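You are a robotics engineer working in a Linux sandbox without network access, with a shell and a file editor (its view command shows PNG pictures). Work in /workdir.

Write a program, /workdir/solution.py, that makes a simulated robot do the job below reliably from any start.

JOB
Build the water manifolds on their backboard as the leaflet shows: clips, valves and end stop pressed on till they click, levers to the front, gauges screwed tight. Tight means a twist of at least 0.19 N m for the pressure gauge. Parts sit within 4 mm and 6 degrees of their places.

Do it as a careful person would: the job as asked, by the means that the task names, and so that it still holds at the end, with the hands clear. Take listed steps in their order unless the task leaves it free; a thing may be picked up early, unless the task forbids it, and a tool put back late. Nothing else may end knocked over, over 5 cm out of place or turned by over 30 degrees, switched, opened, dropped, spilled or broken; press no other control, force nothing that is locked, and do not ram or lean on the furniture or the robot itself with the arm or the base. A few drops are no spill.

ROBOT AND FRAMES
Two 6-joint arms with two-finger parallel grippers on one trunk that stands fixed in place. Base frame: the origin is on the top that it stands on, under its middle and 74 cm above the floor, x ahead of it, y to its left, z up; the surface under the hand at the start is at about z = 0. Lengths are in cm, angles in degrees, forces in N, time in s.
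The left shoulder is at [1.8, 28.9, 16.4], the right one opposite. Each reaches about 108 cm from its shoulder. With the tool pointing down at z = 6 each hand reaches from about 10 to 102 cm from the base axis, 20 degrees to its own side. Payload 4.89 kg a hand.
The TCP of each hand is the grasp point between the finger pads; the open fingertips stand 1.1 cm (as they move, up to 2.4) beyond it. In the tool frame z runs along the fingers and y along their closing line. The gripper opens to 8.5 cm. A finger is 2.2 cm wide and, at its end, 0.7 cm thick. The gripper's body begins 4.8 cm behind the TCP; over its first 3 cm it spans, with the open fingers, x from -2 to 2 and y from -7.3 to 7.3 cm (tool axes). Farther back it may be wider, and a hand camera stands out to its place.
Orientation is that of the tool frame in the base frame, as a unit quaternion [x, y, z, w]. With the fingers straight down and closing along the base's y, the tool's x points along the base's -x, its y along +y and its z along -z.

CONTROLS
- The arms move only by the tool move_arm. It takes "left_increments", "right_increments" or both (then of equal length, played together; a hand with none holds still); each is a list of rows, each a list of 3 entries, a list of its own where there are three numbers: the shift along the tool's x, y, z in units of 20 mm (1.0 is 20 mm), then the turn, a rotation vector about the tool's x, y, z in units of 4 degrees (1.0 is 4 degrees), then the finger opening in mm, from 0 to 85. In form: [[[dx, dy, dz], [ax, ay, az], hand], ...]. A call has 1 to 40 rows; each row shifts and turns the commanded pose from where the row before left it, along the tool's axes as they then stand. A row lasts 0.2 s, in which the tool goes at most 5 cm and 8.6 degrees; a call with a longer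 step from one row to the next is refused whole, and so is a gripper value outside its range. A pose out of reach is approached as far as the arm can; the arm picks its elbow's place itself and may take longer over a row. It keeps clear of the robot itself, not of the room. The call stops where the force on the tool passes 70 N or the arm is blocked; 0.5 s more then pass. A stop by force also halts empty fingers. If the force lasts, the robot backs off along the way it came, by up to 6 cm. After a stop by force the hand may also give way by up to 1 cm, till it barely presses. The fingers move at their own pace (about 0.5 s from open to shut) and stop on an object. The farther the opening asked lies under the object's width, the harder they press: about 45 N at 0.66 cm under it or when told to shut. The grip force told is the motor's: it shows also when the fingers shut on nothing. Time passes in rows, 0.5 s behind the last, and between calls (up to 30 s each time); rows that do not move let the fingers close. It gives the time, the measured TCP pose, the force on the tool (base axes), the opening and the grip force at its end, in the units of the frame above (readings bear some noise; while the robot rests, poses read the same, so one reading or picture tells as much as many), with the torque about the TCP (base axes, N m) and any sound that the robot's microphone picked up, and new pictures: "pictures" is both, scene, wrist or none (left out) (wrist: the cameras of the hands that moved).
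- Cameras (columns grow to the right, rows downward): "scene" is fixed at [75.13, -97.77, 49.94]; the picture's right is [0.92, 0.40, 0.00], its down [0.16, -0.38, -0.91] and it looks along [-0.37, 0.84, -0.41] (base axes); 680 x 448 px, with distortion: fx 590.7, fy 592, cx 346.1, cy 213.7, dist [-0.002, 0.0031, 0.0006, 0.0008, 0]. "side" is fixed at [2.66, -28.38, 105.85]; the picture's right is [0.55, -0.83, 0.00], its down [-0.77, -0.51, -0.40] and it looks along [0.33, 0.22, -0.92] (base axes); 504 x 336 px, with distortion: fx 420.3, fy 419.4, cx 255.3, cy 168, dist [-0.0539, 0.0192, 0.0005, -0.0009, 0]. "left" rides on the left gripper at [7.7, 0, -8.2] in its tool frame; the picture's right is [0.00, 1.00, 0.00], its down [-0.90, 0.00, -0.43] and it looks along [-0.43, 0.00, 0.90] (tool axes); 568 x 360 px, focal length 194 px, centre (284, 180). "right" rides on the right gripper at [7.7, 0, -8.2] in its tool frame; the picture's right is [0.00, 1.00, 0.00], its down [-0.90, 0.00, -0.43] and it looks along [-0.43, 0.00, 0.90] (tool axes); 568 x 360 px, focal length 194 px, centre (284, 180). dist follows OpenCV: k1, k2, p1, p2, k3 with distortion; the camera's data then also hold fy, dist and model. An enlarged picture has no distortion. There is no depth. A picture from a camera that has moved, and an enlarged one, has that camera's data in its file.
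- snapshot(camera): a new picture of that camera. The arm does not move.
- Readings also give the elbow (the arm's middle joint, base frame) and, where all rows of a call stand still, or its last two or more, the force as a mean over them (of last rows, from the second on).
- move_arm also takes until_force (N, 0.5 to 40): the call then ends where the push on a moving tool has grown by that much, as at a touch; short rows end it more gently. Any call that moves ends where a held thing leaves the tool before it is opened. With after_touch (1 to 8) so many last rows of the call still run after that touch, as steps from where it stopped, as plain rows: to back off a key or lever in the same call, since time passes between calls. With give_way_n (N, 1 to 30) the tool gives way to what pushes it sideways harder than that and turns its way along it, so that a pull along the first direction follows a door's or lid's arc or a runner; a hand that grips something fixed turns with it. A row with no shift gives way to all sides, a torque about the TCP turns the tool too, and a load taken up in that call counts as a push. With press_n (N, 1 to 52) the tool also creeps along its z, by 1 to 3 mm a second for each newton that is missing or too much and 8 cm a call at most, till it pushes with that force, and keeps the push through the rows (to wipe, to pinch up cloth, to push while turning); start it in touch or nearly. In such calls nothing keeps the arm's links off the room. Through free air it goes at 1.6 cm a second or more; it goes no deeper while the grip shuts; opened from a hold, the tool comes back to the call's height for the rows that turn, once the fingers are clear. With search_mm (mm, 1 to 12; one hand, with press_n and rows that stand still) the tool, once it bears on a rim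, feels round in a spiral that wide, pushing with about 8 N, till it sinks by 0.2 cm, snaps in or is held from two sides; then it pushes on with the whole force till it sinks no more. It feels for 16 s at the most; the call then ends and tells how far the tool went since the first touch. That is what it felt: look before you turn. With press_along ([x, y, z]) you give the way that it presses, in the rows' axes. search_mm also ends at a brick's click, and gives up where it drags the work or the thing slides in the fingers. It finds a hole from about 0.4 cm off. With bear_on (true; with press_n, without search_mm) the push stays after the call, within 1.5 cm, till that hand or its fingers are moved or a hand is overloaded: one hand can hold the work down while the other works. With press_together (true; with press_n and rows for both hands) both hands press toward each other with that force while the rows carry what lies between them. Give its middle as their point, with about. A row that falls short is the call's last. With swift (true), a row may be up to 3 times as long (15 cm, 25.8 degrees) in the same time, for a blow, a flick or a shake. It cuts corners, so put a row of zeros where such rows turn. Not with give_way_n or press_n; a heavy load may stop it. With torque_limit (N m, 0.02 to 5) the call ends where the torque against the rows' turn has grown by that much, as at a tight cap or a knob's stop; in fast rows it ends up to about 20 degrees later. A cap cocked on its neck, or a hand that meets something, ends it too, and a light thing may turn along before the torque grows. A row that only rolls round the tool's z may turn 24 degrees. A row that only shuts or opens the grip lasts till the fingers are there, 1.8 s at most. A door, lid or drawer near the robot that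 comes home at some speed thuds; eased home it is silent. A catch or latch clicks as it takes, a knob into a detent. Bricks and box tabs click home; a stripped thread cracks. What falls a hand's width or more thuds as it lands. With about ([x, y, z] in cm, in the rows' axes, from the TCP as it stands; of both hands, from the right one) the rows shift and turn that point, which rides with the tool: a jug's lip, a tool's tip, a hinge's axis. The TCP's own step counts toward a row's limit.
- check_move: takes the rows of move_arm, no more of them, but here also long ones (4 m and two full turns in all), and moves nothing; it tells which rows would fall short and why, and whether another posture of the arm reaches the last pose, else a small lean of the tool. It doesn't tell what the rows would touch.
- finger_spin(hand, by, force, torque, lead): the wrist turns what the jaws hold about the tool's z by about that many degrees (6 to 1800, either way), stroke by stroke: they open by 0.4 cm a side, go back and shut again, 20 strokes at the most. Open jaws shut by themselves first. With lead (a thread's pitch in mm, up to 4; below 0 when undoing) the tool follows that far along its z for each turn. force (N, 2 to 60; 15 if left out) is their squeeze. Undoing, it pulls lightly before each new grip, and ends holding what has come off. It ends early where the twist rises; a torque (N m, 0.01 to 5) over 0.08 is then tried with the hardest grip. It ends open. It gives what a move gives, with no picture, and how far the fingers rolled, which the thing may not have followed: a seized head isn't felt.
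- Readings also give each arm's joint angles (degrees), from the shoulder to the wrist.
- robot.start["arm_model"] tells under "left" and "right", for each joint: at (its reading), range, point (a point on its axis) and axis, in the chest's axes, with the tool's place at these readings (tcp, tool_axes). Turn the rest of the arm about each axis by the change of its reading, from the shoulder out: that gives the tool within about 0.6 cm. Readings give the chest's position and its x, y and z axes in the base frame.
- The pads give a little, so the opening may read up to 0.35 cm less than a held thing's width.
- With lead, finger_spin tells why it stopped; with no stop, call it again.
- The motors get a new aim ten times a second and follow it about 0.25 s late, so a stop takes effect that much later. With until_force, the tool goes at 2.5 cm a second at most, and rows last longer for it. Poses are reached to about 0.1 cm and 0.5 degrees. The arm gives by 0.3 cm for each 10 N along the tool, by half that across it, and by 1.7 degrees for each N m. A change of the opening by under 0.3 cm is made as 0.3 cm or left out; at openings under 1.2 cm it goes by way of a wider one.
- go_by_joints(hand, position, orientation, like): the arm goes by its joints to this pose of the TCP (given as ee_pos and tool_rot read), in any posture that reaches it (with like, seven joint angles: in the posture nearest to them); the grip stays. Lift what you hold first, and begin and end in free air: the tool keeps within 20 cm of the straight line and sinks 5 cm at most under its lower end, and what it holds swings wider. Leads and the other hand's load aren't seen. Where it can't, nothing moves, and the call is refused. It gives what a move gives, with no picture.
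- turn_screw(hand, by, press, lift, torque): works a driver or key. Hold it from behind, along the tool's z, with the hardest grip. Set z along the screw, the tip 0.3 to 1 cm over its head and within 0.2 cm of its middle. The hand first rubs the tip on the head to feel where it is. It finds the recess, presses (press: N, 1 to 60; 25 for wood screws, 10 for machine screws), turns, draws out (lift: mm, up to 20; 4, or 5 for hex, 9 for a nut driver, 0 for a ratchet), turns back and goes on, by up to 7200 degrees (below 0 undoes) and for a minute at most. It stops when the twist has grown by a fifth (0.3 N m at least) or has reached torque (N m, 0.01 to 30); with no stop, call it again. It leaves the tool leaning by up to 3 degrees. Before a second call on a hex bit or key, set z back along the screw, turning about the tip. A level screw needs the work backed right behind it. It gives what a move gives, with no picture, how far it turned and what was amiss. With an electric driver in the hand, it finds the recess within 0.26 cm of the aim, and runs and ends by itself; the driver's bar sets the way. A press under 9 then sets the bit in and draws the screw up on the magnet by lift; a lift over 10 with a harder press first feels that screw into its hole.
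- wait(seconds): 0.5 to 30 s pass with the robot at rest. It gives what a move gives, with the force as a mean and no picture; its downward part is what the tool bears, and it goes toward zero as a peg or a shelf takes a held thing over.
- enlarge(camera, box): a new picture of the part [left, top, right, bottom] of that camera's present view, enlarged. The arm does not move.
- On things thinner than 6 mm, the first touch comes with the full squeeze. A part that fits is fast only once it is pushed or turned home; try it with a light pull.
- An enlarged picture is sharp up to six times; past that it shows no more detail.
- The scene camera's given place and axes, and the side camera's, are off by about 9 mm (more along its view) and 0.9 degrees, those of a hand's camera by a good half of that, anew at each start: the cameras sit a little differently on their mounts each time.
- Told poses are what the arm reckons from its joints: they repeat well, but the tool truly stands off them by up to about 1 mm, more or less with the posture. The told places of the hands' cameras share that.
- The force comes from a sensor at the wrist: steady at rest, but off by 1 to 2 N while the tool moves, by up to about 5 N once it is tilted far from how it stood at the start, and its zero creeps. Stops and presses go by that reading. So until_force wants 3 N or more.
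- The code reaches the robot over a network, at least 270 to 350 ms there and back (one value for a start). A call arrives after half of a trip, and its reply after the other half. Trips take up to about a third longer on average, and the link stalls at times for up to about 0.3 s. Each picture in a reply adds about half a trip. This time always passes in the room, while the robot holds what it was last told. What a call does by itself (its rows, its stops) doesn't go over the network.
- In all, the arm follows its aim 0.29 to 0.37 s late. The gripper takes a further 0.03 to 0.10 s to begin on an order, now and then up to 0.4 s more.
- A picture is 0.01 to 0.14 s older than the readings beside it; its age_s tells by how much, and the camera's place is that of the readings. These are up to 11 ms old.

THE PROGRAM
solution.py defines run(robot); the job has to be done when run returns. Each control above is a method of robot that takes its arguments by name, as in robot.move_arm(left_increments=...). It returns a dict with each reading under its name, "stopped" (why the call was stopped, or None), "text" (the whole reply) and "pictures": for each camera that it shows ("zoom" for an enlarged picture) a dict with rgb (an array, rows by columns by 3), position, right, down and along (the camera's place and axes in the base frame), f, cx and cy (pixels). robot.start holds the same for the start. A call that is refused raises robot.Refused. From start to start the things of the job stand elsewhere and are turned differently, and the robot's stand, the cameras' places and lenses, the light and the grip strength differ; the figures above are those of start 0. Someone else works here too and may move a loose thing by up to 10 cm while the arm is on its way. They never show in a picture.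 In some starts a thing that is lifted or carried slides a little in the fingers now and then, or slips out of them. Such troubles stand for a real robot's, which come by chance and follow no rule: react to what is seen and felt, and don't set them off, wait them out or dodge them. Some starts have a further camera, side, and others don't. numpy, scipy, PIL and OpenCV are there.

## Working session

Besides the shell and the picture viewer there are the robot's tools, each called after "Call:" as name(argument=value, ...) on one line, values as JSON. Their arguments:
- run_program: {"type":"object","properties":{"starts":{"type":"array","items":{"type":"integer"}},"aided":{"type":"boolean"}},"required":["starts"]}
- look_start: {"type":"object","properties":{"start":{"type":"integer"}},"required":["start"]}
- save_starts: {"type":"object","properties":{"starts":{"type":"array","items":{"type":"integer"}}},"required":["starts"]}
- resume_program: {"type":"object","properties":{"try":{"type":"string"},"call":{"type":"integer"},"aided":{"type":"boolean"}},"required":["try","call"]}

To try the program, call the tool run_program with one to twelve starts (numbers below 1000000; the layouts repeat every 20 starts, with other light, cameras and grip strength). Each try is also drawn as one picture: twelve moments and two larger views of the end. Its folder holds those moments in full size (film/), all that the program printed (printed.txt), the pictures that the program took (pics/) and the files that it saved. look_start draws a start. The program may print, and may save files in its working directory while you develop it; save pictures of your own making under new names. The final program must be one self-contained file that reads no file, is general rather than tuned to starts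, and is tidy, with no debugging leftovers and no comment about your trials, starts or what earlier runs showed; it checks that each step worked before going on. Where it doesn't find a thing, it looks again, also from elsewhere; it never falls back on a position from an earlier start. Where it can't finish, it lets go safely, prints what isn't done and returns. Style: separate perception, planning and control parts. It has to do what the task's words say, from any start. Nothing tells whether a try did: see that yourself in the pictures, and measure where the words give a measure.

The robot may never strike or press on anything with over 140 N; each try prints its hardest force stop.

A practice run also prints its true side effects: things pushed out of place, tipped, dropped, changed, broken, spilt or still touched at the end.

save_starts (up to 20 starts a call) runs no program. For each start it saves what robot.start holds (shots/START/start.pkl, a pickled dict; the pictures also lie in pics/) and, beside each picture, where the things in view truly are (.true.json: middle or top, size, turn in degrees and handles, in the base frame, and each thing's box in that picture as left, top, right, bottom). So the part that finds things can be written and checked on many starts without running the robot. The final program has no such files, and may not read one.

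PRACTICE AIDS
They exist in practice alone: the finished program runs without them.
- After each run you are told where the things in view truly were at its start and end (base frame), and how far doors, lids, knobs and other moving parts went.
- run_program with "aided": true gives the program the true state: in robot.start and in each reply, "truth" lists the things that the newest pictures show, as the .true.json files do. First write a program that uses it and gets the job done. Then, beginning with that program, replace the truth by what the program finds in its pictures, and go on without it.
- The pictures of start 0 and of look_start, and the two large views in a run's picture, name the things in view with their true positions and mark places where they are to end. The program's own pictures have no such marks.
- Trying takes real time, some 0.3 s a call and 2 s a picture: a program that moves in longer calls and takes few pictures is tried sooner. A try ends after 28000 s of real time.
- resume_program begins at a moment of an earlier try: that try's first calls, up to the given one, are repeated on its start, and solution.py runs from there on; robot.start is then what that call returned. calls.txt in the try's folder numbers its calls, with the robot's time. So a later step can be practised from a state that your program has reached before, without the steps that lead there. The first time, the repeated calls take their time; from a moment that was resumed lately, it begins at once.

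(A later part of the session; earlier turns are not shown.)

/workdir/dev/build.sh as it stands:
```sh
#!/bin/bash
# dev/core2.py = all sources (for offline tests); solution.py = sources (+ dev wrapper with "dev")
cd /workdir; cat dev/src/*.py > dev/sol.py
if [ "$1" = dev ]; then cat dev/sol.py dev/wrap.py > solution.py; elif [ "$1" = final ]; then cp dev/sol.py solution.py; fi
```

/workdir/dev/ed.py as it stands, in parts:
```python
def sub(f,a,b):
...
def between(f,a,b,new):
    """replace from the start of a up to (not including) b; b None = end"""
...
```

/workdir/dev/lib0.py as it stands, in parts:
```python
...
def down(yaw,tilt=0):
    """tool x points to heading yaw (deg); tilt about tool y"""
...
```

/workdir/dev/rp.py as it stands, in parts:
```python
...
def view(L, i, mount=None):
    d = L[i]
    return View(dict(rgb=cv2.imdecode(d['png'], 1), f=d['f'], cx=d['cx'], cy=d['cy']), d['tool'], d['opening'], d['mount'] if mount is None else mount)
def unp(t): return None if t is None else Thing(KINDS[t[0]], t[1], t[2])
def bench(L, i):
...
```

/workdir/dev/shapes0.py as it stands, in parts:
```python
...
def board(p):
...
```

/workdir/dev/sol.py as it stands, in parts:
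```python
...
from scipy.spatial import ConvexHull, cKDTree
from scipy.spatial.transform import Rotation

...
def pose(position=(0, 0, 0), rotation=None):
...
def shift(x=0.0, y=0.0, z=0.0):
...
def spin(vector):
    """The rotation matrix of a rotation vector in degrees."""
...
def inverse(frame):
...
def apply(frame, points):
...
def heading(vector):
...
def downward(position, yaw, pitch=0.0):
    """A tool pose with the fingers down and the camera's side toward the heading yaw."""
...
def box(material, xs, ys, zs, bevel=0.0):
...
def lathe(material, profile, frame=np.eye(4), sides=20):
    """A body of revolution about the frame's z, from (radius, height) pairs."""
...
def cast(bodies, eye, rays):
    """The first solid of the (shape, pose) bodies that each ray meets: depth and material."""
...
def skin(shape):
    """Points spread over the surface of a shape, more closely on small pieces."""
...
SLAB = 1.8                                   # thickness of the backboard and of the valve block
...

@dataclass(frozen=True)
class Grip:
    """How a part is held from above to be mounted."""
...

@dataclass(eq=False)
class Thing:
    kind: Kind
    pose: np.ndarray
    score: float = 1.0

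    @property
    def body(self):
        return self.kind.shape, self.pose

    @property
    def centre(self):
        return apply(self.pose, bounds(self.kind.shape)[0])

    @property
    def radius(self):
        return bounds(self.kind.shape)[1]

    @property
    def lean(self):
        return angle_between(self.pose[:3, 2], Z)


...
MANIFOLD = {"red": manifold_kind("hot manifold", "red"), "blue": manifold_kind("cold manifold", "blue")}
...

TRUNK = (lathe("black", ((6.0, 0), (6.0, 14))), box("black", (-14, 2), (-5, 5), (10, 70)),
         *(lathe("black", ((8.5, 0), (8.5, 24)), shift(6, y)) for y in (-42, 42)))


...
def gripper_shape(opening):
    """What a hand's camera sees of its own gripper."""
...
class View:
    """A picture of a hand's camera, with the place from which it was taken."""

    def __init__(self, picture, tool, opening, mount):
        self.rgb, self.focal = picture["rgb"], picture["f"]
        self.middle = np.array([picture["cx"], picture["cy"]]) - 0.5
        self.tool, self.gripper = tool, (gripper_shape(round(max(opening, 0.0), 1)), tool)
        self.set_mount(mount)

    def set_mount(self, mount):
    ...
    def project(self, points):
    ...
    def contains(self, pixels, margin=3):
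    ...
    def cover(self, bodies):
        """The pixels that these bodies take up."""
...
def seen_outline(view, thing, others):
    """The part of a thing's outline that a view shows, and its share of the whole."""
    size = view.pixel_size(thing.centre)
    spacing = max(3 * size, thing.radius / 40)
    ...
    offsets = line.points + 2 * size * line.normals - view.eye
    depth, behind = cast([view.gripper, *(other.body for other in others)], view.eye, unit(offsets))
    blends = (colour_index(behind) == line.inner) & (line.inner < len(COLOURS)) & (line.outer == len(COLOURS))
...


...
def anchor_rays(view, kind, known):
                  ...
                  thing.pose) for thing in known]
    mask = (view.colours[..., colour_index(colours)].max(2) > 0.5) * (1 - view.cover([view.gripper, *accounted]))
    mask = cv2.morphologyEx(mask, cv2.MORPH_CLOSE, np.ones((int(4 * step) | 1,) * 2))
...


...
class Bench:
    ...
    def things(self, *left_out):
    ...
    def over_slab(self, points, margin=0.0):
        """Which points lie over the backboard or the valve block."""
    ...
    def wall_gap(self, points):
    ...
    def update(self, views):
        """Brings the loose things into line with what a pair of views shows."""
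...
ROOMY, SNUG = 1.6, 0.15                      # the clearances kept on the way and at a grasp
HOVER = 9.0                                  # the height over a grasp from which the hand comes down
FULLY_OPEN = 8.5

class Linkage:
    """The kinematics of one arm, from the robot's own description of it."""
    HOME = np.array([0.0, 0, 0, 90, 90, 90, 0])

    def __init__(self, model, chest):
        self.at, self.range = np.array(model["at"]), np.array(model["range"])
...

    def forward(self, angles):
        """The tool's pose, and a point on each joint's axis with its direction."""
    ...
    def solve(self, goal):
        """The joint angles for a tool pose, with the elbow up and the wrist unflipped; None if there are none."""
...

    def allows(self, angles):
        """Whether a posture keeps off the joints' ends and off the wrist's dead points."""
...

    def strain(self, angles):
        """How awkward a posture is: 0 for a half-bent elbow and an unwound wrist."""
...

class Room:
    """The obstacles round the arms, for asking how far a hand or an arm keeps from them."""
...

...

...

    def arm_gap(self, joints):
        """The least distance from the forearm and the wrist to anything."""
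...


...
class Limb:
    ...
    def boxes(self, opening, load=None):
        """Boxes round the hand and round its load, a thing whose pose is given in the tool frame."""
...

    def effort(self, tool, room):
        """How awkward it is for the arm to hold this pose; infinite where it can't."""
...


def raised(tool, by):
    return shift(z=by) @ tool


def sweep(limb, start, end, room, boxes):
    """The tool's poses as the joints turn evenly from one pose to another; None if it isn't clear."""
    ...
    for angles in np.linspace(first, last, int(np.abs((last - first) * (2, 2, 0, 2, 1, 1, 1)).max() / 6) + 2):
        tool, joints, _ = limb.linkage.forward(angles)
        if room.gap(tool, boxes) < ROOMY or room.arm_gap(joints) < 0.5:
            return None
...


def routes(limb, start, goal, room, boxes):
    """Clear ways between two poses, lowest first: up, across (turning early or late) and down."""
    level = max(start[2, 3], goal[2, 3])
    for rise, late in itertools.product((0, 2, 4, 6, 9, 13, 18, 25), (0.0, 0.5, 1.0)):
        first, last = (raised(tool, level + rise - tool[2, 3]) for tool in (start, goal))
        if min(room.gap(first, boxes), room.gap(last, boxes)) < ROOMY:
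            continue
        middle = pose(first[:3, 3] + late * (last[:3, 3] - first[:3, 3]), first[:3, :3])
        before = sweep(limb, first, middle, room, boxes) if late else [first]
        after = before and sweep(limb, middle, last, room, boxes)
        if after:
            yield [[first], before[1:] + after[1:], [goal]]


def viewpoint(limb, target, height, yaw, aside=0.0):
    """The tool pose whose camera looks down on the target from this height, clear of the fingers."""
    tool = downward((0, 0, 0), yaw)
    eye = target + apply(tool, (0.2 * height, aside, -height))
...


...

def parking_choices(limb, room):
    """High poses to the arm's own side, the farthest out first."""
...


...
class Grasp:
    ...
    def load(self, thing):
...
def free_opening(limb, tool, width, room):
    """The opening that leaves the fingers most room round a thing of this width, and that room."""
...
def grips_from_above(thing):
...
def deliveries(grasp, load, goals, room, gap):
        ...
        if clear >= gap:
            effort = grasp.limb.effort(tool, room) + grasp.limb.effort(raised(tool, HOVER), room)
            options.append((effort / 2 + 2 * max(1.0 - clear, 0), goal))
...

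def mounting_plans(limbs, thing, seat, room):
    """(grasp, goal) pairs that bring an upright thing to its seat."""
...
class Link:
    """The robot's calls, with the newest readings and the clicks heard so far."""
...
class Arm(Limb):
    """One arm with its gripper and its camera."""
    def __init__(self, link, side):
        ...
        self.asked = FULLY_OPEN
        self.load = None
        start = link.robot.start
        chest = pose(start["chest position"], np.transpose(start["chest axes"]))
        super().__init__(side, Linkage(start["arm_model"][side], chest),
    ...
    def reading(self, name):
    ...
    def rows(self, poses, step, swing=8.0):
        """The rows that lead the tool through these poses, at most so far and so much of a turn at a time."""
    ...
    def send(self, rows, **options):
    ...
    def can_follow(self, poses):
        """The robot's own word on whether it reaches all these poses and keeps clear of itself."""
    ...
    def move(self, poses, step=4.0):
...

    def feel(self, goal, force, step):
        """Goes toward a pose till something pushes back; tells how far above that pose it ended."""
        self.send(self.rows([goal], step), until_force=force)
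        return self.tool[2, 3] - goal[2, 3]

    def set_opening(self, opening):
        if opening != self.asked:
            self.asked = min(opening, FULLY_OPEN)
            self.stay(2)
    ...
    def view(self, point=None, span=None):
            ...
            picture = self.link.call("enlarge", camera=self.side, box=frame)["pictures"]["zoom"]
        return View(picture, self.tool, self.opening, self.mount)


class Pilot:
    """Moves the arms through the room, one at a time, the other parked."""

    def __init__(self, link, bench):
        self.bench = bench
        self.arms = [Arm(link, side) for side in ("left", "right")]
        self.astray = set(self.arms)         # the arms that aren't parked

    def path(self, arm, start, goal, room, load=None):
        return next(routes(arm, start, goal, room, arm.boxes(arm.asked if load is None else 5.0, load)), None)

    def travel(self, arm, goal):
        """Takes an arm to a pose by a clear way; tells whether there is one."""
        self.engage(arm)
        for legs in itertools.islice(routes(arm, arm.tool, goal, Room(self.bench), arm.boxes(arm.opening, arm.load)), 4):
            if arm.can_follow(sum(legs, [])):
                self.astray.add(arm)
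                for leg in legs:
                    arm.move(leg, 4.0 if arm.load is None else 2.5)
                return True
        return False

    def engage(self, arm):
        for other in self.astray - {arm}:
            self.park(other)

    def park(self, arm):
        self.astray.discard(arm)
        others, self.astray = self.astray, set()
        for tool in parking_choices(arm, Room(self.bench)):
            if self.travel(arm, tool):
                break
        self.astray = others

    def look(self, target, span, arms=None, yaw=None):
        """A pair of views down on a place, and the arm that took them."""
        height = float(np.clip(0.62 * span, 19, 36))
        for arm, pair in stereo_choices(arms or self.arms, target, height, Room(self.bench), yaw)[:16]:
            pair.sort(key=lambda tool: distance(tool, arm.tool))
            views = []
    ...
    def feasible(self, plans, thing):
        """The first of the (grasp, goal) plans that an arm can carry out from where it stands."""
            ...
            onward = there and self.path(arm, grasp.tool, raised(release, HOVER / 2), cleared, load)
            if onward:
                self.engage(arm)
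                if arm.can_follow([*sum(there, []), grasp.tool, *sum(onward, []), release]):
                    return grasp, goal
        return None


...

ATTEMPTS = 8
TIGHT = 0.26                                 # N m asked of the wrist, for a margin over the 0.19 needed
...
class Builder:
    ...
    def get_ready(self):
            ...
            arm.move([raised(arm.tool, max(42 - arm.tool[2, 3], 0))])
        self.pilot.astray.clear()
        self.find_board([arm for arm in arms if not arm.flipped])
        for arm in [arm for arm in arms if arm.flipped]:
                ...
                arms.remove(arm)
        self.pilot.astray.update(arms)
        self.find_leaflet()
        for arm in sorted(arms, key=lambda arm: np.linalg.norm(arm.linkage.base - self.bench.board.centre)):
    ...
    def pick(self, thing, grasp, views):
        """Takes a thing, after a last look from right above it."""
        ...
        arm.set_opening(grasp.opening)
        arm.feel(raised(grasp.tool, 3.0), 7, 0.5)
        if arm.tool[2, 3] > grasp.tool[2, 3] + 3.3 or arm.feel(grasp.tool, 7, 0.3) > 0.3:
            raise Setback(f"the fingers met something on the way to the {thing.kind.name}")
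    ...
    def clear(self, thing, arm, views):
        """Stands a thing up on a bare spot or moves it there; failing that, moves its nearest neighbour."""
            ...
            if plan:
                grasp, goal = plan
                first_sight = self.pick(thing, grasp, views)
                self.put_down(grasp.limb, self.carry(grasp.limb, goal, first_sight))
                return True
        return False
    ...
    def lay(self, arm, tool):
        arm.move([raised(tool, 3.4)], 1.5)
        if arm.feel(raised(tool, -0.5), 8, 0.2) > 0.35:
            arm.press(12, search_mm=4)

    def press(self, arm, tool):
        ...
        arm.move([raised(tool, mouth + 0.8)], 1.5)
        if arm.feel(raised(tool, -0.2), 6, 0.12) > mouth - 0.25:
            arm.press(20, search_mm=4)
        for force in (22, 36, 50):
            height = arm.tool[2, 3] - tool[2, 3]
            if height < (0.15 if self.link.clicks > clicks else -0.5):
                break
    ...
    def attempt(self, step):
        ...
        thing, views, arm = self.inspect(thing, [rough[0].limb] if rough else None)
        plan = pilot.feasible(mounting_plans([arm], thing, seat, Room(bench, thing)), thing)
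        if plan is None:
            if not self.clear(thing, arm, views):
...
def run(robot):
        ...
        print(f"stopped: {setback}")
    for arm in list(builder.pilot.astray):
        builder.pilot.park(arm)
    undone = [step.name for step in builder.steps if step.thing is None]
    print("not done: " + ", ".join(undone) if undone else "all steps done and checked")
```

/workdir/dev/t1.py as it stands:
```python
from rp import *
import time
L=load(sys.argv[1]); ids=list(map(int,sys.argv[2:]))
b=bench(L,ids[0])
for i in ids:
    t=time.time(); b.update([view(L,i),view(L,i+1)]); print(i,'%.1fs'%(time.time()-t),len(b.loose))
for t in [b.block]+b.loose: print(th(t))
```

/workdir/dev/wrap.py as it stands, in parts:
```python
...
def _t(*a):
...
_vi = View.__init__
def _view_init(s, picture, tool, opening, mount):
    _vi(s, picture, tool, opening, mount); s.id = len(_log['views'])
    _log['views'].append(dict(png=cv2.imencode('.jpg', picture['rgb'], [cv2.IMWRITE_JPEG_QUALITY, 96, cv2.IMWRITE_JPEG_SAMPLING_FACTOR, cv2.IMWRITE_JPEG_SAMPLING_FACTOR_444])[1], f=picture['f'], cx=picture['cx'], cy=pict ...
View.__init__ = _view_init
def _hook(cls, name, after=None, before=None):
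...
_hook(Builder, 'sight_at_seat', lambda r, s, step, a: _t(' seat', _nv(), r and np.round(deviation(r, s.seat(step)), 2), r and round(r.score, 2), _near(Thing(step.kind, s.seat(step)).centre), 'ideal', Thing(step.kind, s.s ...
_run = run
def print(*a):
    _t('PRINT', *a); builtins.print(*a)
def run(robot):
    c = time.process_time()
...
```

```bash
cd /workdir && python - <<'EOF'
import pickle,numpy as np
np.set_printoptions(precision=1,suppress=True,linewidth=200)
s=pickle.load(open('shots/0/start.pkl','rb'))
for side in ('left','right'):
    m=s['arm_model'][side]
    for k in m: print(side,k,np.array(m[k]).tolist())
EOF
grep -n "check_move" runs/011_start0/calls.txt | sed -n '30,34p' | cut -c1-400
```

```text
left at [17.92, -5.35, 0.0, 97.14, 91.77, 90.0, 17.88]
left range [[-170.0, 170.0], [-95.0, 112.0], [0.0, 0.0], [2.0, 164.0], [-66.0, 273.0], [-170.0, 170.0], [-175.0, 175.0]]
left point [[6.0, 42.0, 0.0], [1.75, 28.87, 0.0], [1.75, 28.87, 0.0], [2.01, 42.55, 42.32], [39.29, 30.5, 41.1], [35.38, 18.42, 41.1], [44.9, 15.34, 31.09]]
left axis [[0.0, 0.0, -1.0], [0.3076, 0.9515, 0.0], [0.0, 0.0, 0.0], [0.3076, 0.9515, 0.0], [-0.3076, -0.9515, 0.0], [0.9515, -0.3076, -0.0002], [0.0002, 0.0, 1.0]]
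left slides [False, False, False, False, False, False, False]
left tcp [44.89, 15.34, 16.89]
left tool_axes [[-1.0, 0.0006, 0.0002], [0.0006, 1.0, 0.0], [-0.0002, 0.0, -1.0]]
right at [5.12, -4.54, 0.0, 92.24, 87.7, 90.0, 5.12]
right range [[-170.0, 170.0], [-95.0, 112.0], [0.0, 0.0], [2.0, 164.0], [-66.0, 273.0], [-170.0, 170.0], [-175.0, 175.0]]
right point [[6.0, -42.0, 0.0], [4.77, -28.26, 0.0], [4.77, -28.26, 0.0], [2.59, -41.6, 42.37], [41.6, -38.11, 43.94], [40.47, -25.46, 43.94], [50.43, -24.57, 33.94]]
right axis [[0.0, 0.0, 1.0], [-0.0893, 0.996, 0.0], [0.0, 0.0, 0.0], [-0.0893, 0.996, 0.0], [0.0893, -0.996, 0.0], [-0.996, -0.0893, 0.0], [0.0, -0.0001, -1.0]]
right slides [False, False, False, False, False, False, False]
right tcp [50.43, -24.57, 19.74]
right tool_axes [[-1.0, 0.0, 0.0], [0.0, 1.0, -0.0001], [0.0, -0.0001, -1.0]]
124:124 196.3 s check_move
128:128 204.9 s check_move
129:129 205.2 s check_move
138:138 221.4 s check_move
148:148 257.2 s check_move
```

View /workdir/runs/011_start0/film.png

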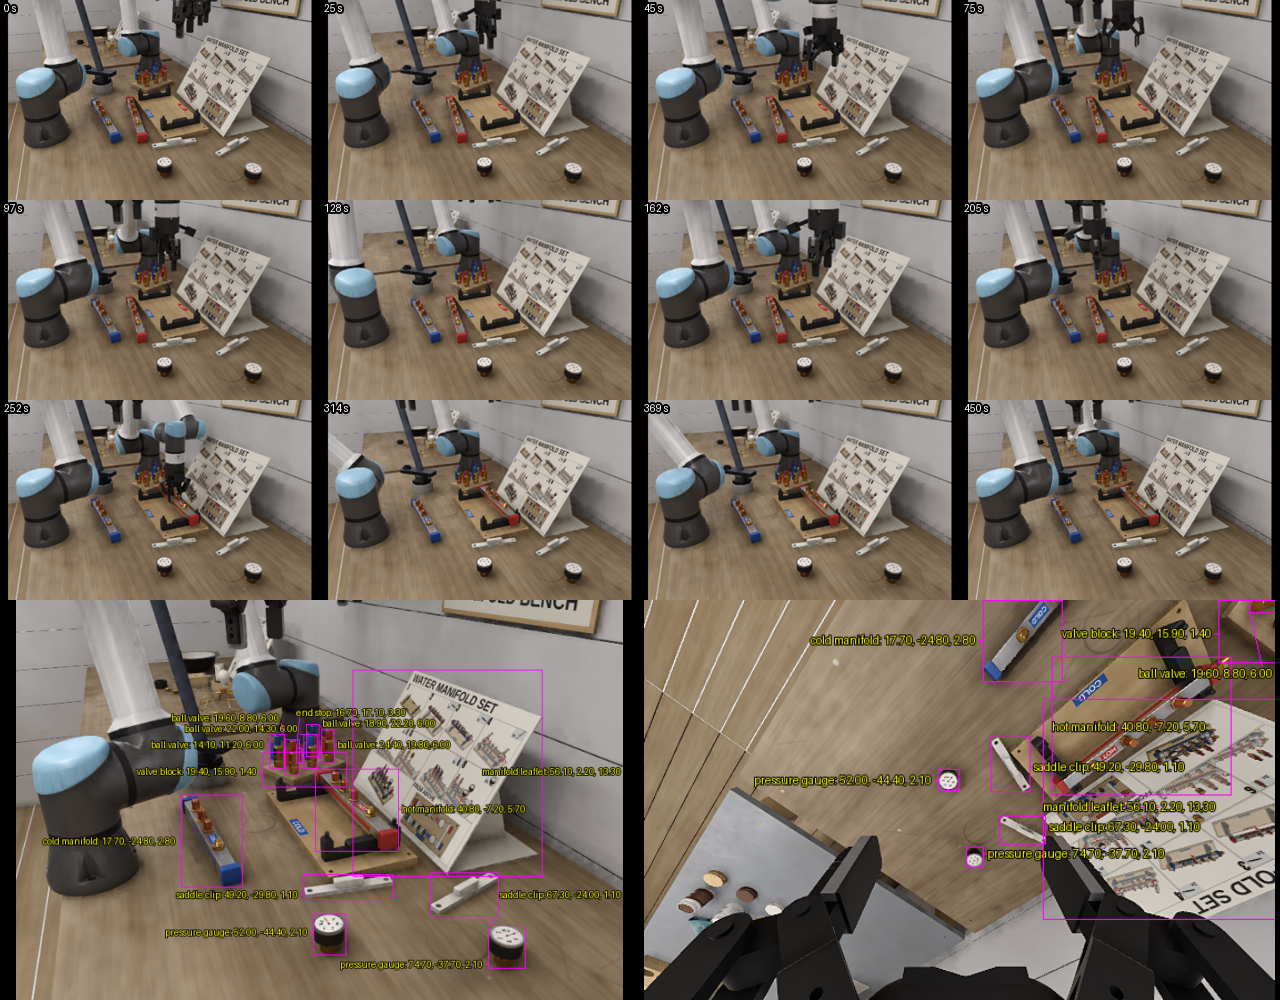

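```bash
cd /workdir && python - <<'EOF'
import sys; sys.path.insert(0,'dev')
from ed import *
# ---------- models
sub('m','''TRUNK = (lathe("black", ((6.0, 0), (6.0, 14))), box("black", (-14, 2), (-5, 5), (10, 70)),
         *(lathe("black", ((8.5, 0), (8.5, 24)), shift(6, y)) for y in (-42, 42)))
''','''TRUNK = (lathe("robot", ((6.0, 0), (6.0, 14))), box("robot", (-14, 2), (-5, 5), (10, 70)),
         *(lathe("robot", ((8.5, 0), (7.0, 24)), shift(6, y)) for y in (-42, 42)))
JOINT = (lathe("robot", ((4.5, -7.5), (8.0, -3.5), (8.0, 3.5), (4.5, 7.5)), sides=8),)
''')
# ---------- perception
sub('p','''    def __init__(self, picture, tool, opening, mount):''','''    def __init__(self, picture, tool, opening, mount, joints):''')
sub('p','''        self.tool, self.gripper = tool, (gripper_shape(round(max(opening, 0.0), 1)), tool)
        self.set_mount(mount)
''','''        self.tool = tool
        self.set_mount(mount)
        self.robot = [(gripper_shape(round(max(opening, 0.0), 1)), tool), (TRUNK, np.eye(4)),
                      *((JOINT, pose(joint)) for joint in joints[self.contains(self.project(joints), -200)])]
''')
sub('p','cast([view.gripper, *(other.body','cast([*view.robot, *(other.body')
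sub('p','view.cover([view.gripper, *accounted])','view.cover([*view.robot, *accounted])')
# ---------- planning
sub('l','''    def allows(self, angles):''','''    def balls(self, angles):
        """Balls (x, y, z, radius) that cover the arm from its shoulder to its hand."""
        tool, (hub, shoulder, _, elbow, *wrist), _ = self.forward(angles)
        palm, neck, camera = apply(tool, ((0, 0, -4), (0, 0, -11), (8, 0, -11)))
        links = ((hub, hub + 1.1 * (shoulder - hub), 7.0, 3), (shoulder, elbow + shoulder - hub, 6.0, 8),
                 (elbow + shoulder - hub, elbow, 6.5, 3), (elbow, wrist[0], 5.5, 8), (wrist[0], wrist[1], 5.5, 3),
                 (wrist[1], wrist[2], 5.5, 3), (wrist[2], palm, 5.5, 5), (neck, camera, 3.0, 2))
        return np.vstack([np.linspace((*a, radius), (*b, radius), count) for a, b, radius, count in links])

    def allows(self, angles):''')
sub('l','''    HOME = np.array([0.0, 0, 0, 90, 90, 90, 0])
''','''    HOME = np.array([0.0, 0, 0, 90, 90, 90, 0])
    UPPER_ARM, ARM = slice(11), slice(28)    # which of its balls cover the upper arm, and all but the hand
''')
between('l','''class Room:''','''@dataclass(eq=False)
class Limb''','''def box_gap(tool, boxes, points):
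    """The least distance from each point to boxes in the tool frame; below zero it lies in one."""
    local = apply(inverse(tool), points)[:, None]
    beyond = np.maximum(boxes[..., 0] - local, local - boxes[..., 1])
    return np.min(np.linalg.norm(np.maximum(beyond, 0), axis=2) + np.minimum(beyond.max(2), 0), axis=1)


def ball_gap(first, second):
    return np.min(cdist(first[:, :3], second[:, :3]) - first[:, 3:] - second[:, 3])


class Room:
    """The obstacles round the arms, for asking how far a hand or an arm keeps from them."""

    def __init__(self, bench, *left_out):
        self.bench = bench
        points = np.vstack([[(0, 0, 0)], *(apply(t.pose, skin(t.kind.shape)) for t in bench.things(*left_out))])
        self.for_arm, self.for_hand = cKDTree(points), cKDTree(np.vstack([points, skin(TRUNK)]))

    def gap(self, tool, boxes):
        """The least distance from boxes in the tool frame to anything, as far as it is under ROOMY."""
        low, high = boxes[..., 0], boxes[..., 1]
        picks = np.array(list(itertools.product((0, 1), repeat=3)))
        tips = apply(tool, boxes[:, (0, 1, 2), picks].reshape(-1, 3))
        gap = min(ROOMY, np.min(tips[:, 2] - SLAB * self.bench.over_slab(tips)), self.bench.wall_gap(tips).min() - 2)
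        reach = np.linalg.norm(high - low, axis=1) / 2 + ROOMY
        for k, near in enumerate(self.for_hand.query_ball_point(apply(tool, (low + high) / 2), reach)):
            if near:
                gap = min(gap, box_gap(tool, boxes[k:k + 1], self.for_hand.data[near]).min())
        return gap

    def admits(self, balls, tool, boxes):
        """Whether an arm keeps off everything, and its hand off its own upper arm."""
        arm, upper = balls[Linkage.ARM], balls[Linkage.UPPER_ARM]
        gaps = (self.for_arm.query(arm[:, :3])[0], self.bench.wall_gap(arm[:, :3]) - 2, arm[:, 2])
        return np.min(gaps - arm[:, 3]) > 1.0 and np.min(box_gap(tool, boxes, upper[:, :3]) - upper[:, 3]) > 1.0


''')
between('l','''    def effort(self, tool, room):''','''def raised(''','''    def effort(self, tool, room, load=None):
        """How awkward it is for the arm to hold this pose; infinite where it can't."""
        angles = self.linkage.solve(tool)
        if not self.linkage.allows(angles) or not room.admits(self.linkage.balls(angles), tool, self.boxes(5.0, load)):
            return np.inf
        return self.linkage.strain(angles)

    def swept(self, poses, load=None):
        """Balls that cover the arm and its load in all these poses."""
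        postures = [angles for angles in map(self.linkage.solve, poses) if angles is not None]
        balls = [self.linkage.balls(angles) for angles in postures]
        if load is not None:
            points = skin(load.kind.shape)
            points = points[np.unique((points / 3).round(), axis=0, return_index=True)[1]]
            balls += [np.column_stack([apply(tool @ load.pose, points), np.full(len(points), 2.0)]) for tool in poses]
        return np.vstack(balls)


''')
sub('l','''        tool, joints, _ = limb.linkage.forward(angles)
        if room.gap(tool, boxes) < ROOMY or room.arm_gap(joints) < 0.5:''','''        tool = limb.linkage.forward(angles)[0]
        if room.gap(tool, boxes) < ROOMY or not room.admits(limb.linkage.balls(angles), tool, boxes):''')
between('l','''def parking_choices(''','''@dataclass
class Grasp''','''def parking_choices(limb, swept, room):
    """High poses for an idle arm with their distance from the other arm's way, the most fitting first."""
    outward, choices = np.sign(limb.linkage.base[1]), []
    middle = np.zeros(3) if room.bench.board is None else room.bench.board.centre
    workplace = np.array([(*middle[:2], z, 20) for z in (10, 30, 50)])
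    for bearing, (radius, height) in itertools.product(range(-60, 121, 15), ((36, 42), (30, 54), (26, 64))):
        place = limb.linkage.base * (1, 1, 0) + radius * spin(Z * outward * bearing) @ X + height * Z
        tool = downward(place, 180 + outward * bearing)
        if room.bench.wall_gap(place[None])[0] > 12 and np.isfinite(limb.effort(tool, room)):
            balls = limb.swept([tool])
            gap = ball_gap(balls, swept)
            merit = min(gap, 10) + 0.3 * min(ball_gap(balls, workplace), 10) - 0.02 * max(bearing, 0) - 0.03 * height
            choices.append((merit, gap, tool))
    return [choice[1:] for choice in sorted(choices, key=lambda choice: -choice[0])]


''')
sub('l','''effort = grasp.limb.effort(tool, room) + grasp.limb.effort(raised(tool, HOVER), room)''','''effort = grasp.limb.effort(tool, room, load) + grasp.limb.effort(raised(tool, HOVER), room, load)''')
sub('h','from scipy.spatial.transform','from scipy.spatial.distance import cdist\nfrom scipy.spatial.transform')
# ---------- control
sub('c','''        self.load = None
        start =''','''        self.load = None
        self.other = None
        start =''')
sub('c','''    @property
    def flipped(self):''','''    @property
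    def balls(self):
        return self.linkage.balls(self.reading("joint angles"))

    @property
    def flipped(self):''')
between('c','''    def feel(self, goal, force, step):''','''    def set_opening(''','''    def feel(self, goal, force, step):
        """Goes toward a pose till something pushes back; tells whether something did."""
        return bool(self.send(self.rows([goal], step), until_force=force)["stopped"])

    def above(self, tool):
        return self.tool[2, 3] - tool[2, 3]

''')
sub('c','''        return View(picture, self.tool, self.opening, self.mount)''','''        joints = np.vstack([self.balls[Linkage.UPPER_ARM], self.other.balls])[:, :3]
        return View(picture, self.tool, self.opening, self.mount, joints)''')
between('c','''class Pilot:''','''    def look(self''','''class Pilot:
    """Moves the arms through the room, one at a time, and keeps the idle one out of the way."""

    def __init__(self, link, bench):
        self.bench = bench
        left, right = self.arms = [Arm(link, side) for side in ("left", "right")]
        left.other, right.other = right, left

    def path(self, arm, start, goal, room, load=None):
        return next(routes(arm, start, goal, room, arm.boxes(arm.asked if load is None else 5.0, load)), None)

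    def travel(self, arm, goal, right_of_way=True):
        """Takes an arm to a pose by a clear way; tells whether there is one."""
        for legs in itertools.islice(routes(arm, arm.tool, goal, Room(self.bench), arm.boxes(arm.opening, arm.load)), 4):
            poses = [arm.tool, *sum(legs, [])]
            if right_of_way:
                self.make_way(arm.other, arm.swept(poses, arm.load))
            if self.passes(arm, poses, arm.load) and arm.can_follow(poses[1:]):
                for leg in legs:
                    arm.move(leg, 4.0 if arm.load is None else 2.5)
                return True
        return False

    def passes(self, arm, poses, load):
        """Whether a load, which the robot's own check doesn't see, keeps off the arm that doesn't hold it."""
        if load is None and arm.other.load is None:
            return True
        other = arm.other.balls if arm.other.load is None else arm.other.swept([arm.other.tool], arm.other.load)
        return ball_gap(arm.swept(poses, load), other) > 0

    def make_way(self, idle, swept):
        """Moves the idle arm off the space that the other is about to sweep."""
        present = ball_gap(idle.balls, swept)
        if present < 6 and idle in self.arms:
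            for gap, tool in parking_choices(idle, swept, Room(self.bench))[:8]:
                if gap > present + 1 and self.travel(idle, tool, right_of_way=False):
                    return

''')
between('c','''            if onward:
                self.engage(arm)''','''        return None''','''            if onward:
                there, onward = [arm.tool, *sum(there, [])], [grasp.tool, *sum(onward, []), release]
                self.make_way(arm.other, np.vstack([arm.swept(there), arm.swept(onward, load)]))
                if self.passes(arm, onward, load) and arm.can_follow(there[1:] + onward):
                    return grasp, goal
''')
# ---------- job
sub('j','''        self.pilot.astray.clear()
''','')
sub('j','''        self.pilot.astray.update(arms)
''','')
sub('j','''    for arm in list(builder.pilot.astray):
        builder.pilot.park(arm)
''','')
sub('j','''        arm.feel(raised(grasp.tool, 3.0), 7, 0.5)
        if arm.tool[2, 3] > grasp.tool[2, 3] + 3.3 or arm.feel(grasp.tool, 7, 0.3) > 0.3:''','''        arm.feel(grasp.tool, 7, 0.4)
        if arm.above(grasp.tool) > 0.3:''')
sub('j','''        if arm.feel(raised(tool, -0.5), 8, 0.2) > 0.35:
''','''        arm.feel(raised(tool, -0.5), 8, 0.2)
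        if arm.above(tool) > 0.35:
''')
sub('j','''        if arm.feel(raised(tool, -0.2), 6, 0.12) > mouth - 0.25:
''','''        arm.feel(raised(tool, -0.2), 6, 0.12)
        if arm.above(tool) > mouth - 0.25:
''')
sub('j','''            height = arm.tool[2, 3] - tool[2, 3]
            if height < (''','''            if arm.above(tool) < (''')
sub('j','''        plan = pilot.feasible(mounting_plans([arm], thing, seat, Room(bench, thing)), thing)
''','''        room = Room(bench, thing)
        plan = (pilot.feasible(mounting_plans([arm], thing, seat, room), thing)
                or pilot.feasible(mounting_plans([a for a in pilot.arms if a is not arm], thing, seat, room), thing))
''')
sub('j','''        grasp, goal = plan
        first_sight = self.pick(thing, grasp, views)
        tool =''','''        grasp, goal = plan
        arm = grasp.limb
        first_sight = self.pick(thing, grasp, views)
        tool =''')
sub('w','''def _view_init(s, picture, tool, opening, mount):
    _vi(s, picture, tool, opening, mount);''','''def _view_init(s, picture, tool, opening, mount, joints):
    _vi(s, picture, tool, opening, mount, joints);''')
sub('w','mount=mount, call','mount=mount, joints=joints, call')
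sub('w',"_run = run","""_hook(Pilot, 'travel', lambda r, s, a, g, right_of_way=True: (not right_of_way or not r) and _t('  ', 'travel' if right_of_way else 'park', a.side, g[:3, 3].round(), 'ok' if r else 'NO'))
_run = run""")
EOF
sed -i "s/if mount is None else mount)/if mount is None else mount, d.get('joints', np.zeros((0,3))))/" dev/rp.py
dev/build.sh dev && cd dev && python t1.py 010_start0 18 | head
```

```text
18 4.8s 18
valve block   c=[19.36 15.79  1.4 ] yaw=-23.8 lean=0.0 s=0.72
red valve     c=[19.59  8.77  6.  ] yaw=-25.2 lean=0.0 s=0.81
red valve     c=[19.59  8.77  6.  ] yaw=-25.2 lean=0.0 s=0.81
red valve     c=[24.38 19.76  6.  ] yaw=-23.8 lean=0.0 s=0.76
red valve     c=[24.38 19.76  6.  ] yaw=-23.9 lean=0.0 s=0.76
red valve     c=[19.36 22.92  6.01] yaw=136.7 lean=0.0 s=0.55
red valve     c=[19.28 22.99  6.01] yaw=150.2 lean=0.0 s=0.53
red valve     c=[22.59 14.81  6.01] yaw=106.1 lean=0.0 s=0.51
blue valve    c=[21.99 14.27  6.  ] yaw=-24.2 lean=0.0 s=0.82
```

Call:
run_program(starts=[0], aided=true)

```text
start 0: the program ran to its end; ended at 331 s after 217 calls; force stops 0; side effects: none; picture: runs/012_start0/film.png
truly, at the start (base frame, cm): hot manifold middle [28.6, -19.3, 2.8], turned -53.0 degrees; cold manifold middle [17.7, -24.8, 2.8], turned -41.0 degrees; saddle clip middle [49.2, -29.8, 1.1], turned -53.0 degrees; saddle clip middle [67.3, -24.0, 1.1], turned -29.0 degrees; ball valve middle [14.1, 11.2, 6.0], turned -24.0 degrees; ball valve middle [22.0, 14.3, 6.0], turned -24.0 degrees; ball valve middle [18.9, 22.2, 6.0], turned -24.0 degrees; ball valve middle [19.6, 8.8, 6.0], turned -24.0 degrees; ball valve middle [24.4, 19.8, 6.0], turned -24.0 degrees; end stop middle [16.7, 17.1, 3.3], turned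 -24.0 degrees; pressure gauge middle [52.0, -44.4, 2.1], turned -71.0 degrees; pressure gauge middle [74.7, -37.7, 2.1], turned -164.0 degrees; manifold leaflet middle [56.1, 2.2, 13.3], turned -47.0 degrees; valve block middle [19.4, 15.9, 1.4], turned -24.0 degrees
truly, at the end (base frame, cm): hot manifold middle [40.6, -7.1, 5.7], turned -45.0 degrees; cold manifold middle [17.7, -24.8, 2.8], turned -41.0 degrees; saddle clip middle [49.2, -29.8, 1.1], turned -53.0 degrees; saddle clip middle [67.3, -24.0, 1.1], turned -29.0 degrees; ball valve middle [14.1, 11.2, 6.0], turned -24.0 degrees; ball valve middle [22.0, 14.3, 6.0], turned -24.0 degrees; ball valve middle [18.9, 22.2, 6.0], turned -24.0 degrees; ball valve middle [19.6, 8.8, 6.0], turned -24.0 degrees; ball valve middle [24.4, 19.8, 6.0], turned -24.0 degrees; end stop middle [16.7, 17.1, 3.3], turned -24.0 degrees; pressure gauge middle [52.0, -44.4, 2.1], turned -71.0 degrees; pressure gauge middle [74.7, -37.7, 2.1], turned -164.0 degrees
cold manifold: the cold manifold can't be taken as it lies
cold manifold: the cold manifold can't be taken as it lies
cold manifold: the cold manifold can't be taken as it lies
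cold manifold: the cold manifold can't be taken as it lies
cold manifold: the cold manifold can't be taken as it lies
cold manifold: the cold manifold can't be taken as it lies
cold manifold: the cold manifold can't be taken as it lies
cold manifold: the cold manifold can't be taken as it lies
not done: cold manifold, left clip, right clip, red valve on outlet 1, red valve on outlet 2, end stop on outlet 3, blue valve on outlet 1, blue valve on outlet 2, blue valve on outlet 3, gauge on the hot manifold, gauge on the cold manifold
cpu 40s views 47
```

```bash
cd /workdir && grep -v known runs/012_start0/trace.txt | cut -c1-250 | sed -n '9,26p'; cat > dev/t2.py <<'EOF'
from rp import *
L=load('012_start0'); b=bench(L,len(L)-1)
st=pickle.load(open('/workdir/shots/0/start.pkl','rb'))
class R: start=st
link=Link(R); P=Pilot(link,b)
thing=[t for t in b.loose if t.kind is MANIFOLD['blue']][0]
room=Room(b,thing)
for tool,w,c in grips_from_above(thing):
  for limb in P.arms:
    a=limb.linkage.solve(tool)
    print(limb.side,tool[:3,3],heading(tool[:,0]),free_opening(limb,tool,w,room),a,limb.effort(tool,room),limb.effort(raised(tool,9),room))
    if a is not None:
        balls=limb.linkage.balls(a); arm=balls[:28]
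        g=np.array((room.for_arm.query(arm[:, :3])[0], b.wall_gap(arm[:, :3]) - 2, arm[:, 2]))-arm[:,3]
        print('   ',g.min(1),g.argmin(1), (box_gap(tool,limb.boxes(5),balls[:11,:3])-balls[:11,3]).min())
EOF
cd dev; python t2.py
```

```text
[77 119s]    park left [24. 24. 64.] NO
[77 119s]    park left [19. 19. 64.] NO
[77 119s]    park left [27. 21. 54.] NO
[81 129s]    park left [31. 17. 42.] ok
[89 143s]    park left [19. 19. 64.] ok
[94 148s]  scan right v17 [14. 13.  2.] 56 loose 6
[102 164s]  scan right v19 [ 25. -24.   2.] 56 loose 8
[110 179s]  scan right v21 [ 53. -43.   2.] 56 loose 13
[120 192s]  scan right v23 [ 68. -31.   2.] 56 loose 12
[120 192s] == attempt hot manifold
[129 205s]  scan right v25 [ 29. -19.   3.] 47 loose 12
[129 205s]  inspect hot manifold c=[ 28.64 -19.35   2.75] yaw=-52.7 lean=0.0 s=0.69 [('hot ma', [28.6, -19.3, 2.8], -53.0, 0)]
[136 220s]    move_a r {'until_force': 7} p [28.57, -19.14, 3.44] F [0.7, 0.1, 0.0] Mz 0.01 w 4.2   
[138 222s]   held v27 d [-0.03 -0.01 -0.06] rot [-0.1 -0.5  0. ] s 0.76 nominal [ 28.69 -19.32   2.74] -52.7 [('hot ma', [28.7, -19.2, 2.8], -53.0, 0)]
[138 222s]  picked v27 right w 2.80/2.80 open 4.2 cost 0.4 hdg 127 tilt 0 [('hot ma', [28.7, -19.2, 2.8], -53.0, 0)]
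[143 228s]   held v28 d [-0.03  0.01 -0.05] rot [-0.1 -0.4 -0.1] s 0.83 nominal [40.68 -7.18 10.17] -44.7 [('hot ma', [40.6, -7.1, 10.1], -45.0, 0)]
[143 228s]  carried; tool [40.54 -7.    6.34]
[145 235s]    move_a r {'until_force': 8} p [40.52, -7.0, 6.35] F [0.2, -0.7, -1.8] Mz 0.01 w 2.8 stopped in row 20 (right hand): the force on the tool changed by as much as was asked; the  
left [ 17.49 -24.6    3.4 ] -41.03663204654792 (4.199999999999999, 1.1199999999999999) [  68.79   35.62    0.     90.93  126.54   90.   -152.25] 0.38076622784044584 0.38952210632653456
    [15.41 12.49  9.39] [21  0  0] 34.239798412857766
right [ 17.49 -24.6    3.4 ] -41.03663204654792 (4.199999999999999, 1.1199999999999999) [  16.56  -38.43    0.    162.73  124.3    89.99 -122.4 ] inf 0.6718996987042413
    [16.42 52.99  9.39] [27 27  0] 3.458469357966706
left [ 17.49 -24.6    3.4 ] 138.96336795345206 (4.199999999999999, 1.1199999999999999) [ 68.78  35.63   0.    90.91 126.53  90.    27.74] 0.014889776616160363 0.023675267587685067
    [15.41 12.49  9.39] [21  0  0] 34.229370980453645
right [ 17.49 -24.6    3.4 ] 138.96336795345206 (4.199999999999999, 1.1199999999999999) [ 16.55 -38.45   0.   162.73 124.29  89.99  57.59] inf 0.4814573681250065
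    [16.43 52.99  9.39] [27 27  0] 3.4570244472457663
left [ 17.49 -24.6    4.5 ] -41.03663204654792 (4.199999999999999, 1.1199999999999999) [  68.79   34.75    0.     90.48  125.22   90.   -152.25] 0.38129707321196343 0.3915768524307395
    [16.48 12.49  9.39] [21  0  0] 34.4047061174008
right [ 17.49 -24.6    4.5 ] -41.03663204654792 (4.199999999999999, 1.1199999999999999) [  16.56  -41.      0.    161.29  120.29   89.99 -122.4 ] inf 0.6482621686414112
    [17.03 52.99  9.39] [27 27  0] 3.3572615219313047
left [ 17.49 -24.6    4.5 ] 138.96336795345206 (4.199999999999999, 1.1199999999999999) [ 68.78  34.76   0.    90.46 125.21  90.    27.74] 0.0154233120448293 0.025735393456393446
    [16.48 12.49  9.39] [21  0  0] 34.394131164994015
right [ 17.49 -24.6    4.5 ] 138.96336795345206 (4.199999999999999, 1.1199999999999999) [ 16.55 -41.01   0.   161.29 120.28  89.99  57.59] inf 0.4578195261428001
    [17.03 52.99  9.39] [27 27  0] 3.3559238461892686
```

```bash
cd /workdir && grep -v known runs/012_start0/trace.txt | cut -c1-330 | sed -n '5,9p;27,44p'
```

```text
[51 74s]    park right [ 42. -42.  42.] ok
[77 119s] calib left v15 [ 7.57 -0.51 -7.87] off [ 0.01 -0.01 -0.  ] backboard c=[ 38.49 -10.97   3.6 ] yaw=-45.0 lean=0.0 s=0.88
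[77 119s]    park left [32. 27. 54.] NO
[77 119s]    park left [29. 29. 64.] NO
[77 119s]    park left [24. 24. 64.] NO
[157 250s]  seat v30 [0.04 0.06 0.31 0.09] 0.71 [('hot ma', [40.6, -7.1, 5.7], -45.0, 0)] ideal [40.68 -7.15  5.65]
[157 250s] == attempt cold manifold
[165 262s]  scan right v32 [ 18. -25.   3.] 47 loose 11
[165 262s]  inspect cold manifold c=[ 17.71 -24.84   2.75] yaw=-41.0 lean=0.0 s=0.69 [('cold m', [17.7, -24.8, 2.8], -41.0, 0)]
[165 262s] PRINT cold manifold: the cold manifold can't be taken as it lies
[165 262s] == attempt cold manifold
[173 272s]  scan right v34 [ 18. -25.   3.] 47 loose 11
[173 272s]  inspect cold manifold c=[ 17.73 -24.85   2.75] yaw=-40.9 lean=0.0 s=0.69 [('cold m', [17.7, -24.8, 2.8], -41.0, 0)]
[173 272s] PRINT cold manifold: the cold manifold can't be taken as it lies
[173 272s] == attempt cold manifold
[180 281s]  scan right v36 [ 18. -25.   3.] 47 loose 11
[180 281s]  inspect cold manifold c=[ 17.73 -24.85   2.75] yaw=-41.0 lean=0.0 s=0.71 [('cold m', [17.7, -24.8, 2.8], -41.0, 0)]
[180 281s] PRINT cold manifold: the cold manifold can't be taken as it lies
[180 281s] == attempt cold manifold
[186 289s]  scan right v38 [ 18. -25.   3.] 47 loose 11
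[186 289s]  inspect cold manifold c=[ 17.72 -24.85   2.75] yaw=-41.0 lean=0.0 s=0.69 [('cold m', [17.7, -24.8, 2.8], -41.0, 0)]
[186 289s] PRINT cold manifold: the cold manifold can't be taken as it lies
[186 289s] == attempt cold manifold
```

```bash
cd /workdir && python - <<'EOF'
import sys; sys.path.insert(0,'dev')
from ed import *
between('l','''def routes(''','''def viewpoint(''','''def routes(limb, start, goal, room, boxes):
    """Clear ways between two poses, lowest first: up, across (turning early or late) and down."""
    level = min(start[2, 3], goal[2, 3])
    if np.linalg.norm((goal - start)[:2, 3]) > 8:
        level = max(level, *(SKYLINE + tool[2, 3] - apply(tool, box_corners(boxes))[:, 2].min() for tool in (start, goal)))
    for rise, late in itertools.product((0, 2, 4, 7, 11, 16, 22, 30), (0.0, 0.5, 1.0)):
        first, last = (raised(tool, max(level + rise - tool[2, 3], 0)) for tool in (start, goal))
        if min(room.gap(first, boxes), room.gap(last, boxes)) < ROOMY:
            continue
        middle = pose(first[:3, 3] + late * (last[:3, 3] - first[:3, 3]), first[:3, :3])
        before = sweep(limb, first, middle, room, boxes) if late else [first]
        after = before and sweep(limb, middle, last, room, boxes)
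        if after:
            yield [[first], before[1:] + after[1:], [goal]]


''')
sub('l','''        picks = np.array(list(itertools.product((0, 1), repeat=3)))
        tips = apply(tool, boxes[:, (0, 1, 2), picks].reshape(-1, 3))
''','''        tips = apply(tool, box_corners(boxes))
''')
sub('l','''def box_gap(''','''def box_corners(boxes):
    return boxes[:, (0, 1, 2), np.array(list(itertools.product((0, 1), repeat=3)))].reshape(-1, 3)


def box_gap(''')
sub('l','''FULLY_OPEN = 8.5''','''SKYLINE = 12.5                               # long ways lead over any loose thing, wherever it stands
FULLY_OPEN = 8.5''')
sub('w',"builtins.print(*a)\n","'not done' in a[0] or 'all steps' in a[0] or 'Traceback' in a[0] and builtins.print(*a)\n    if a[0].startswith(('not done', 'all steps')): builtins.print(a[0][:60], '| setbacks', sum('PRINT' in l for l in _trace) - 1)\n")
sub('j','ATTEMPTS = 8','ATTEMPTS = 6')
EOF
dev/build.sh dev
```

```text
(no output)
```

Call:
run_program(starts=[0], aided=true)

```text
start 0: the program ran to its end; ended at 795 s after 464 calls; force stops 0; side effects: none; picture: runs/013_start0/film.png
truly, at the start (base frame, cm): hot manifold middle [28.6, -19.3, 2.8], turned -53.0 degrees; cold manifold middle [17.7, -24.8, 2.8], turned -41.0 degrees; saddle clip middle [49.2, -29.8, 1.1], turned -53.0 degrees; saddle clip middle [67.3, -24.0, 1.1], turned -29.0 degrees; ball valve middle [14.1, 11.2, 6.0], turned -24.0 degrees; ball valve middle [22.0, 14.3, 6.0], turned -24.0 degrees; ball valve middle [18.9, 22.2, 6.0], turned -24.0 degrees; ball valve middle [19.6, 8.8, 6.0], turned -24.0 degrees; ball valve middle [24.4, 19.8, 6.0], turned -24.0 degrees; end stop middle [16.7, 17.1, 3.3], turned -24.0 degrees; pressure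 gauge middle [52.0, -44.4, 2.1], turned -71.0 degrees; pressure gauge middle [74.7, -37.7, 2.1], turned -164.0 degrees; manifold leaflet middle [56.1, 2.2, 13.3], turned -47.0 degrees; valve block middle [19.4, 15.9, 1.4], turned -24.0 degrees
truly, at the end (base frame, cm): hot manifold middle [40.7, -7.1, 5.7], turned -45.0 degrees; cold manifold middle [34.6, -13.1, 5.7], turned -45.0 degrees; saddle clip middle [29.0, -1.4, 7.1], turned -45.0 degrees; saddle clip middle [29.2, -1.3, 9.3], turned -45.0 degrees; ball valve middle [14.1, 11.2, 6.0], turned -24.0 degrees; ball valve middle [22.0, 14.3, 6.0], turned -24.0 degrees; ball valve middle [18.9, 22.2, 6.0], turned -24.0 degrees; ball valve middle [19.6, 8.8, 6.0], turned -24.0 degrees; ball valve middle [24.4, 19.8, 6.0], turned -24.0 degrees; end stop middle [16.7, 17.1, 3.3], turned -24.0 degrees; pressure gauge middle [52.0, -44.4, 2.1], turned -71.0 degrees; pressure gauge middle [74.7, -37.7, 2.1], turned -164.0 degrees; manifold leaflet middle [56.1, 2.2, 13.3], turned -47.0 degrees
not done: left clip, right clip, red valve on outlet 1, red  | setbacks 6
cpu 91s views 96
```

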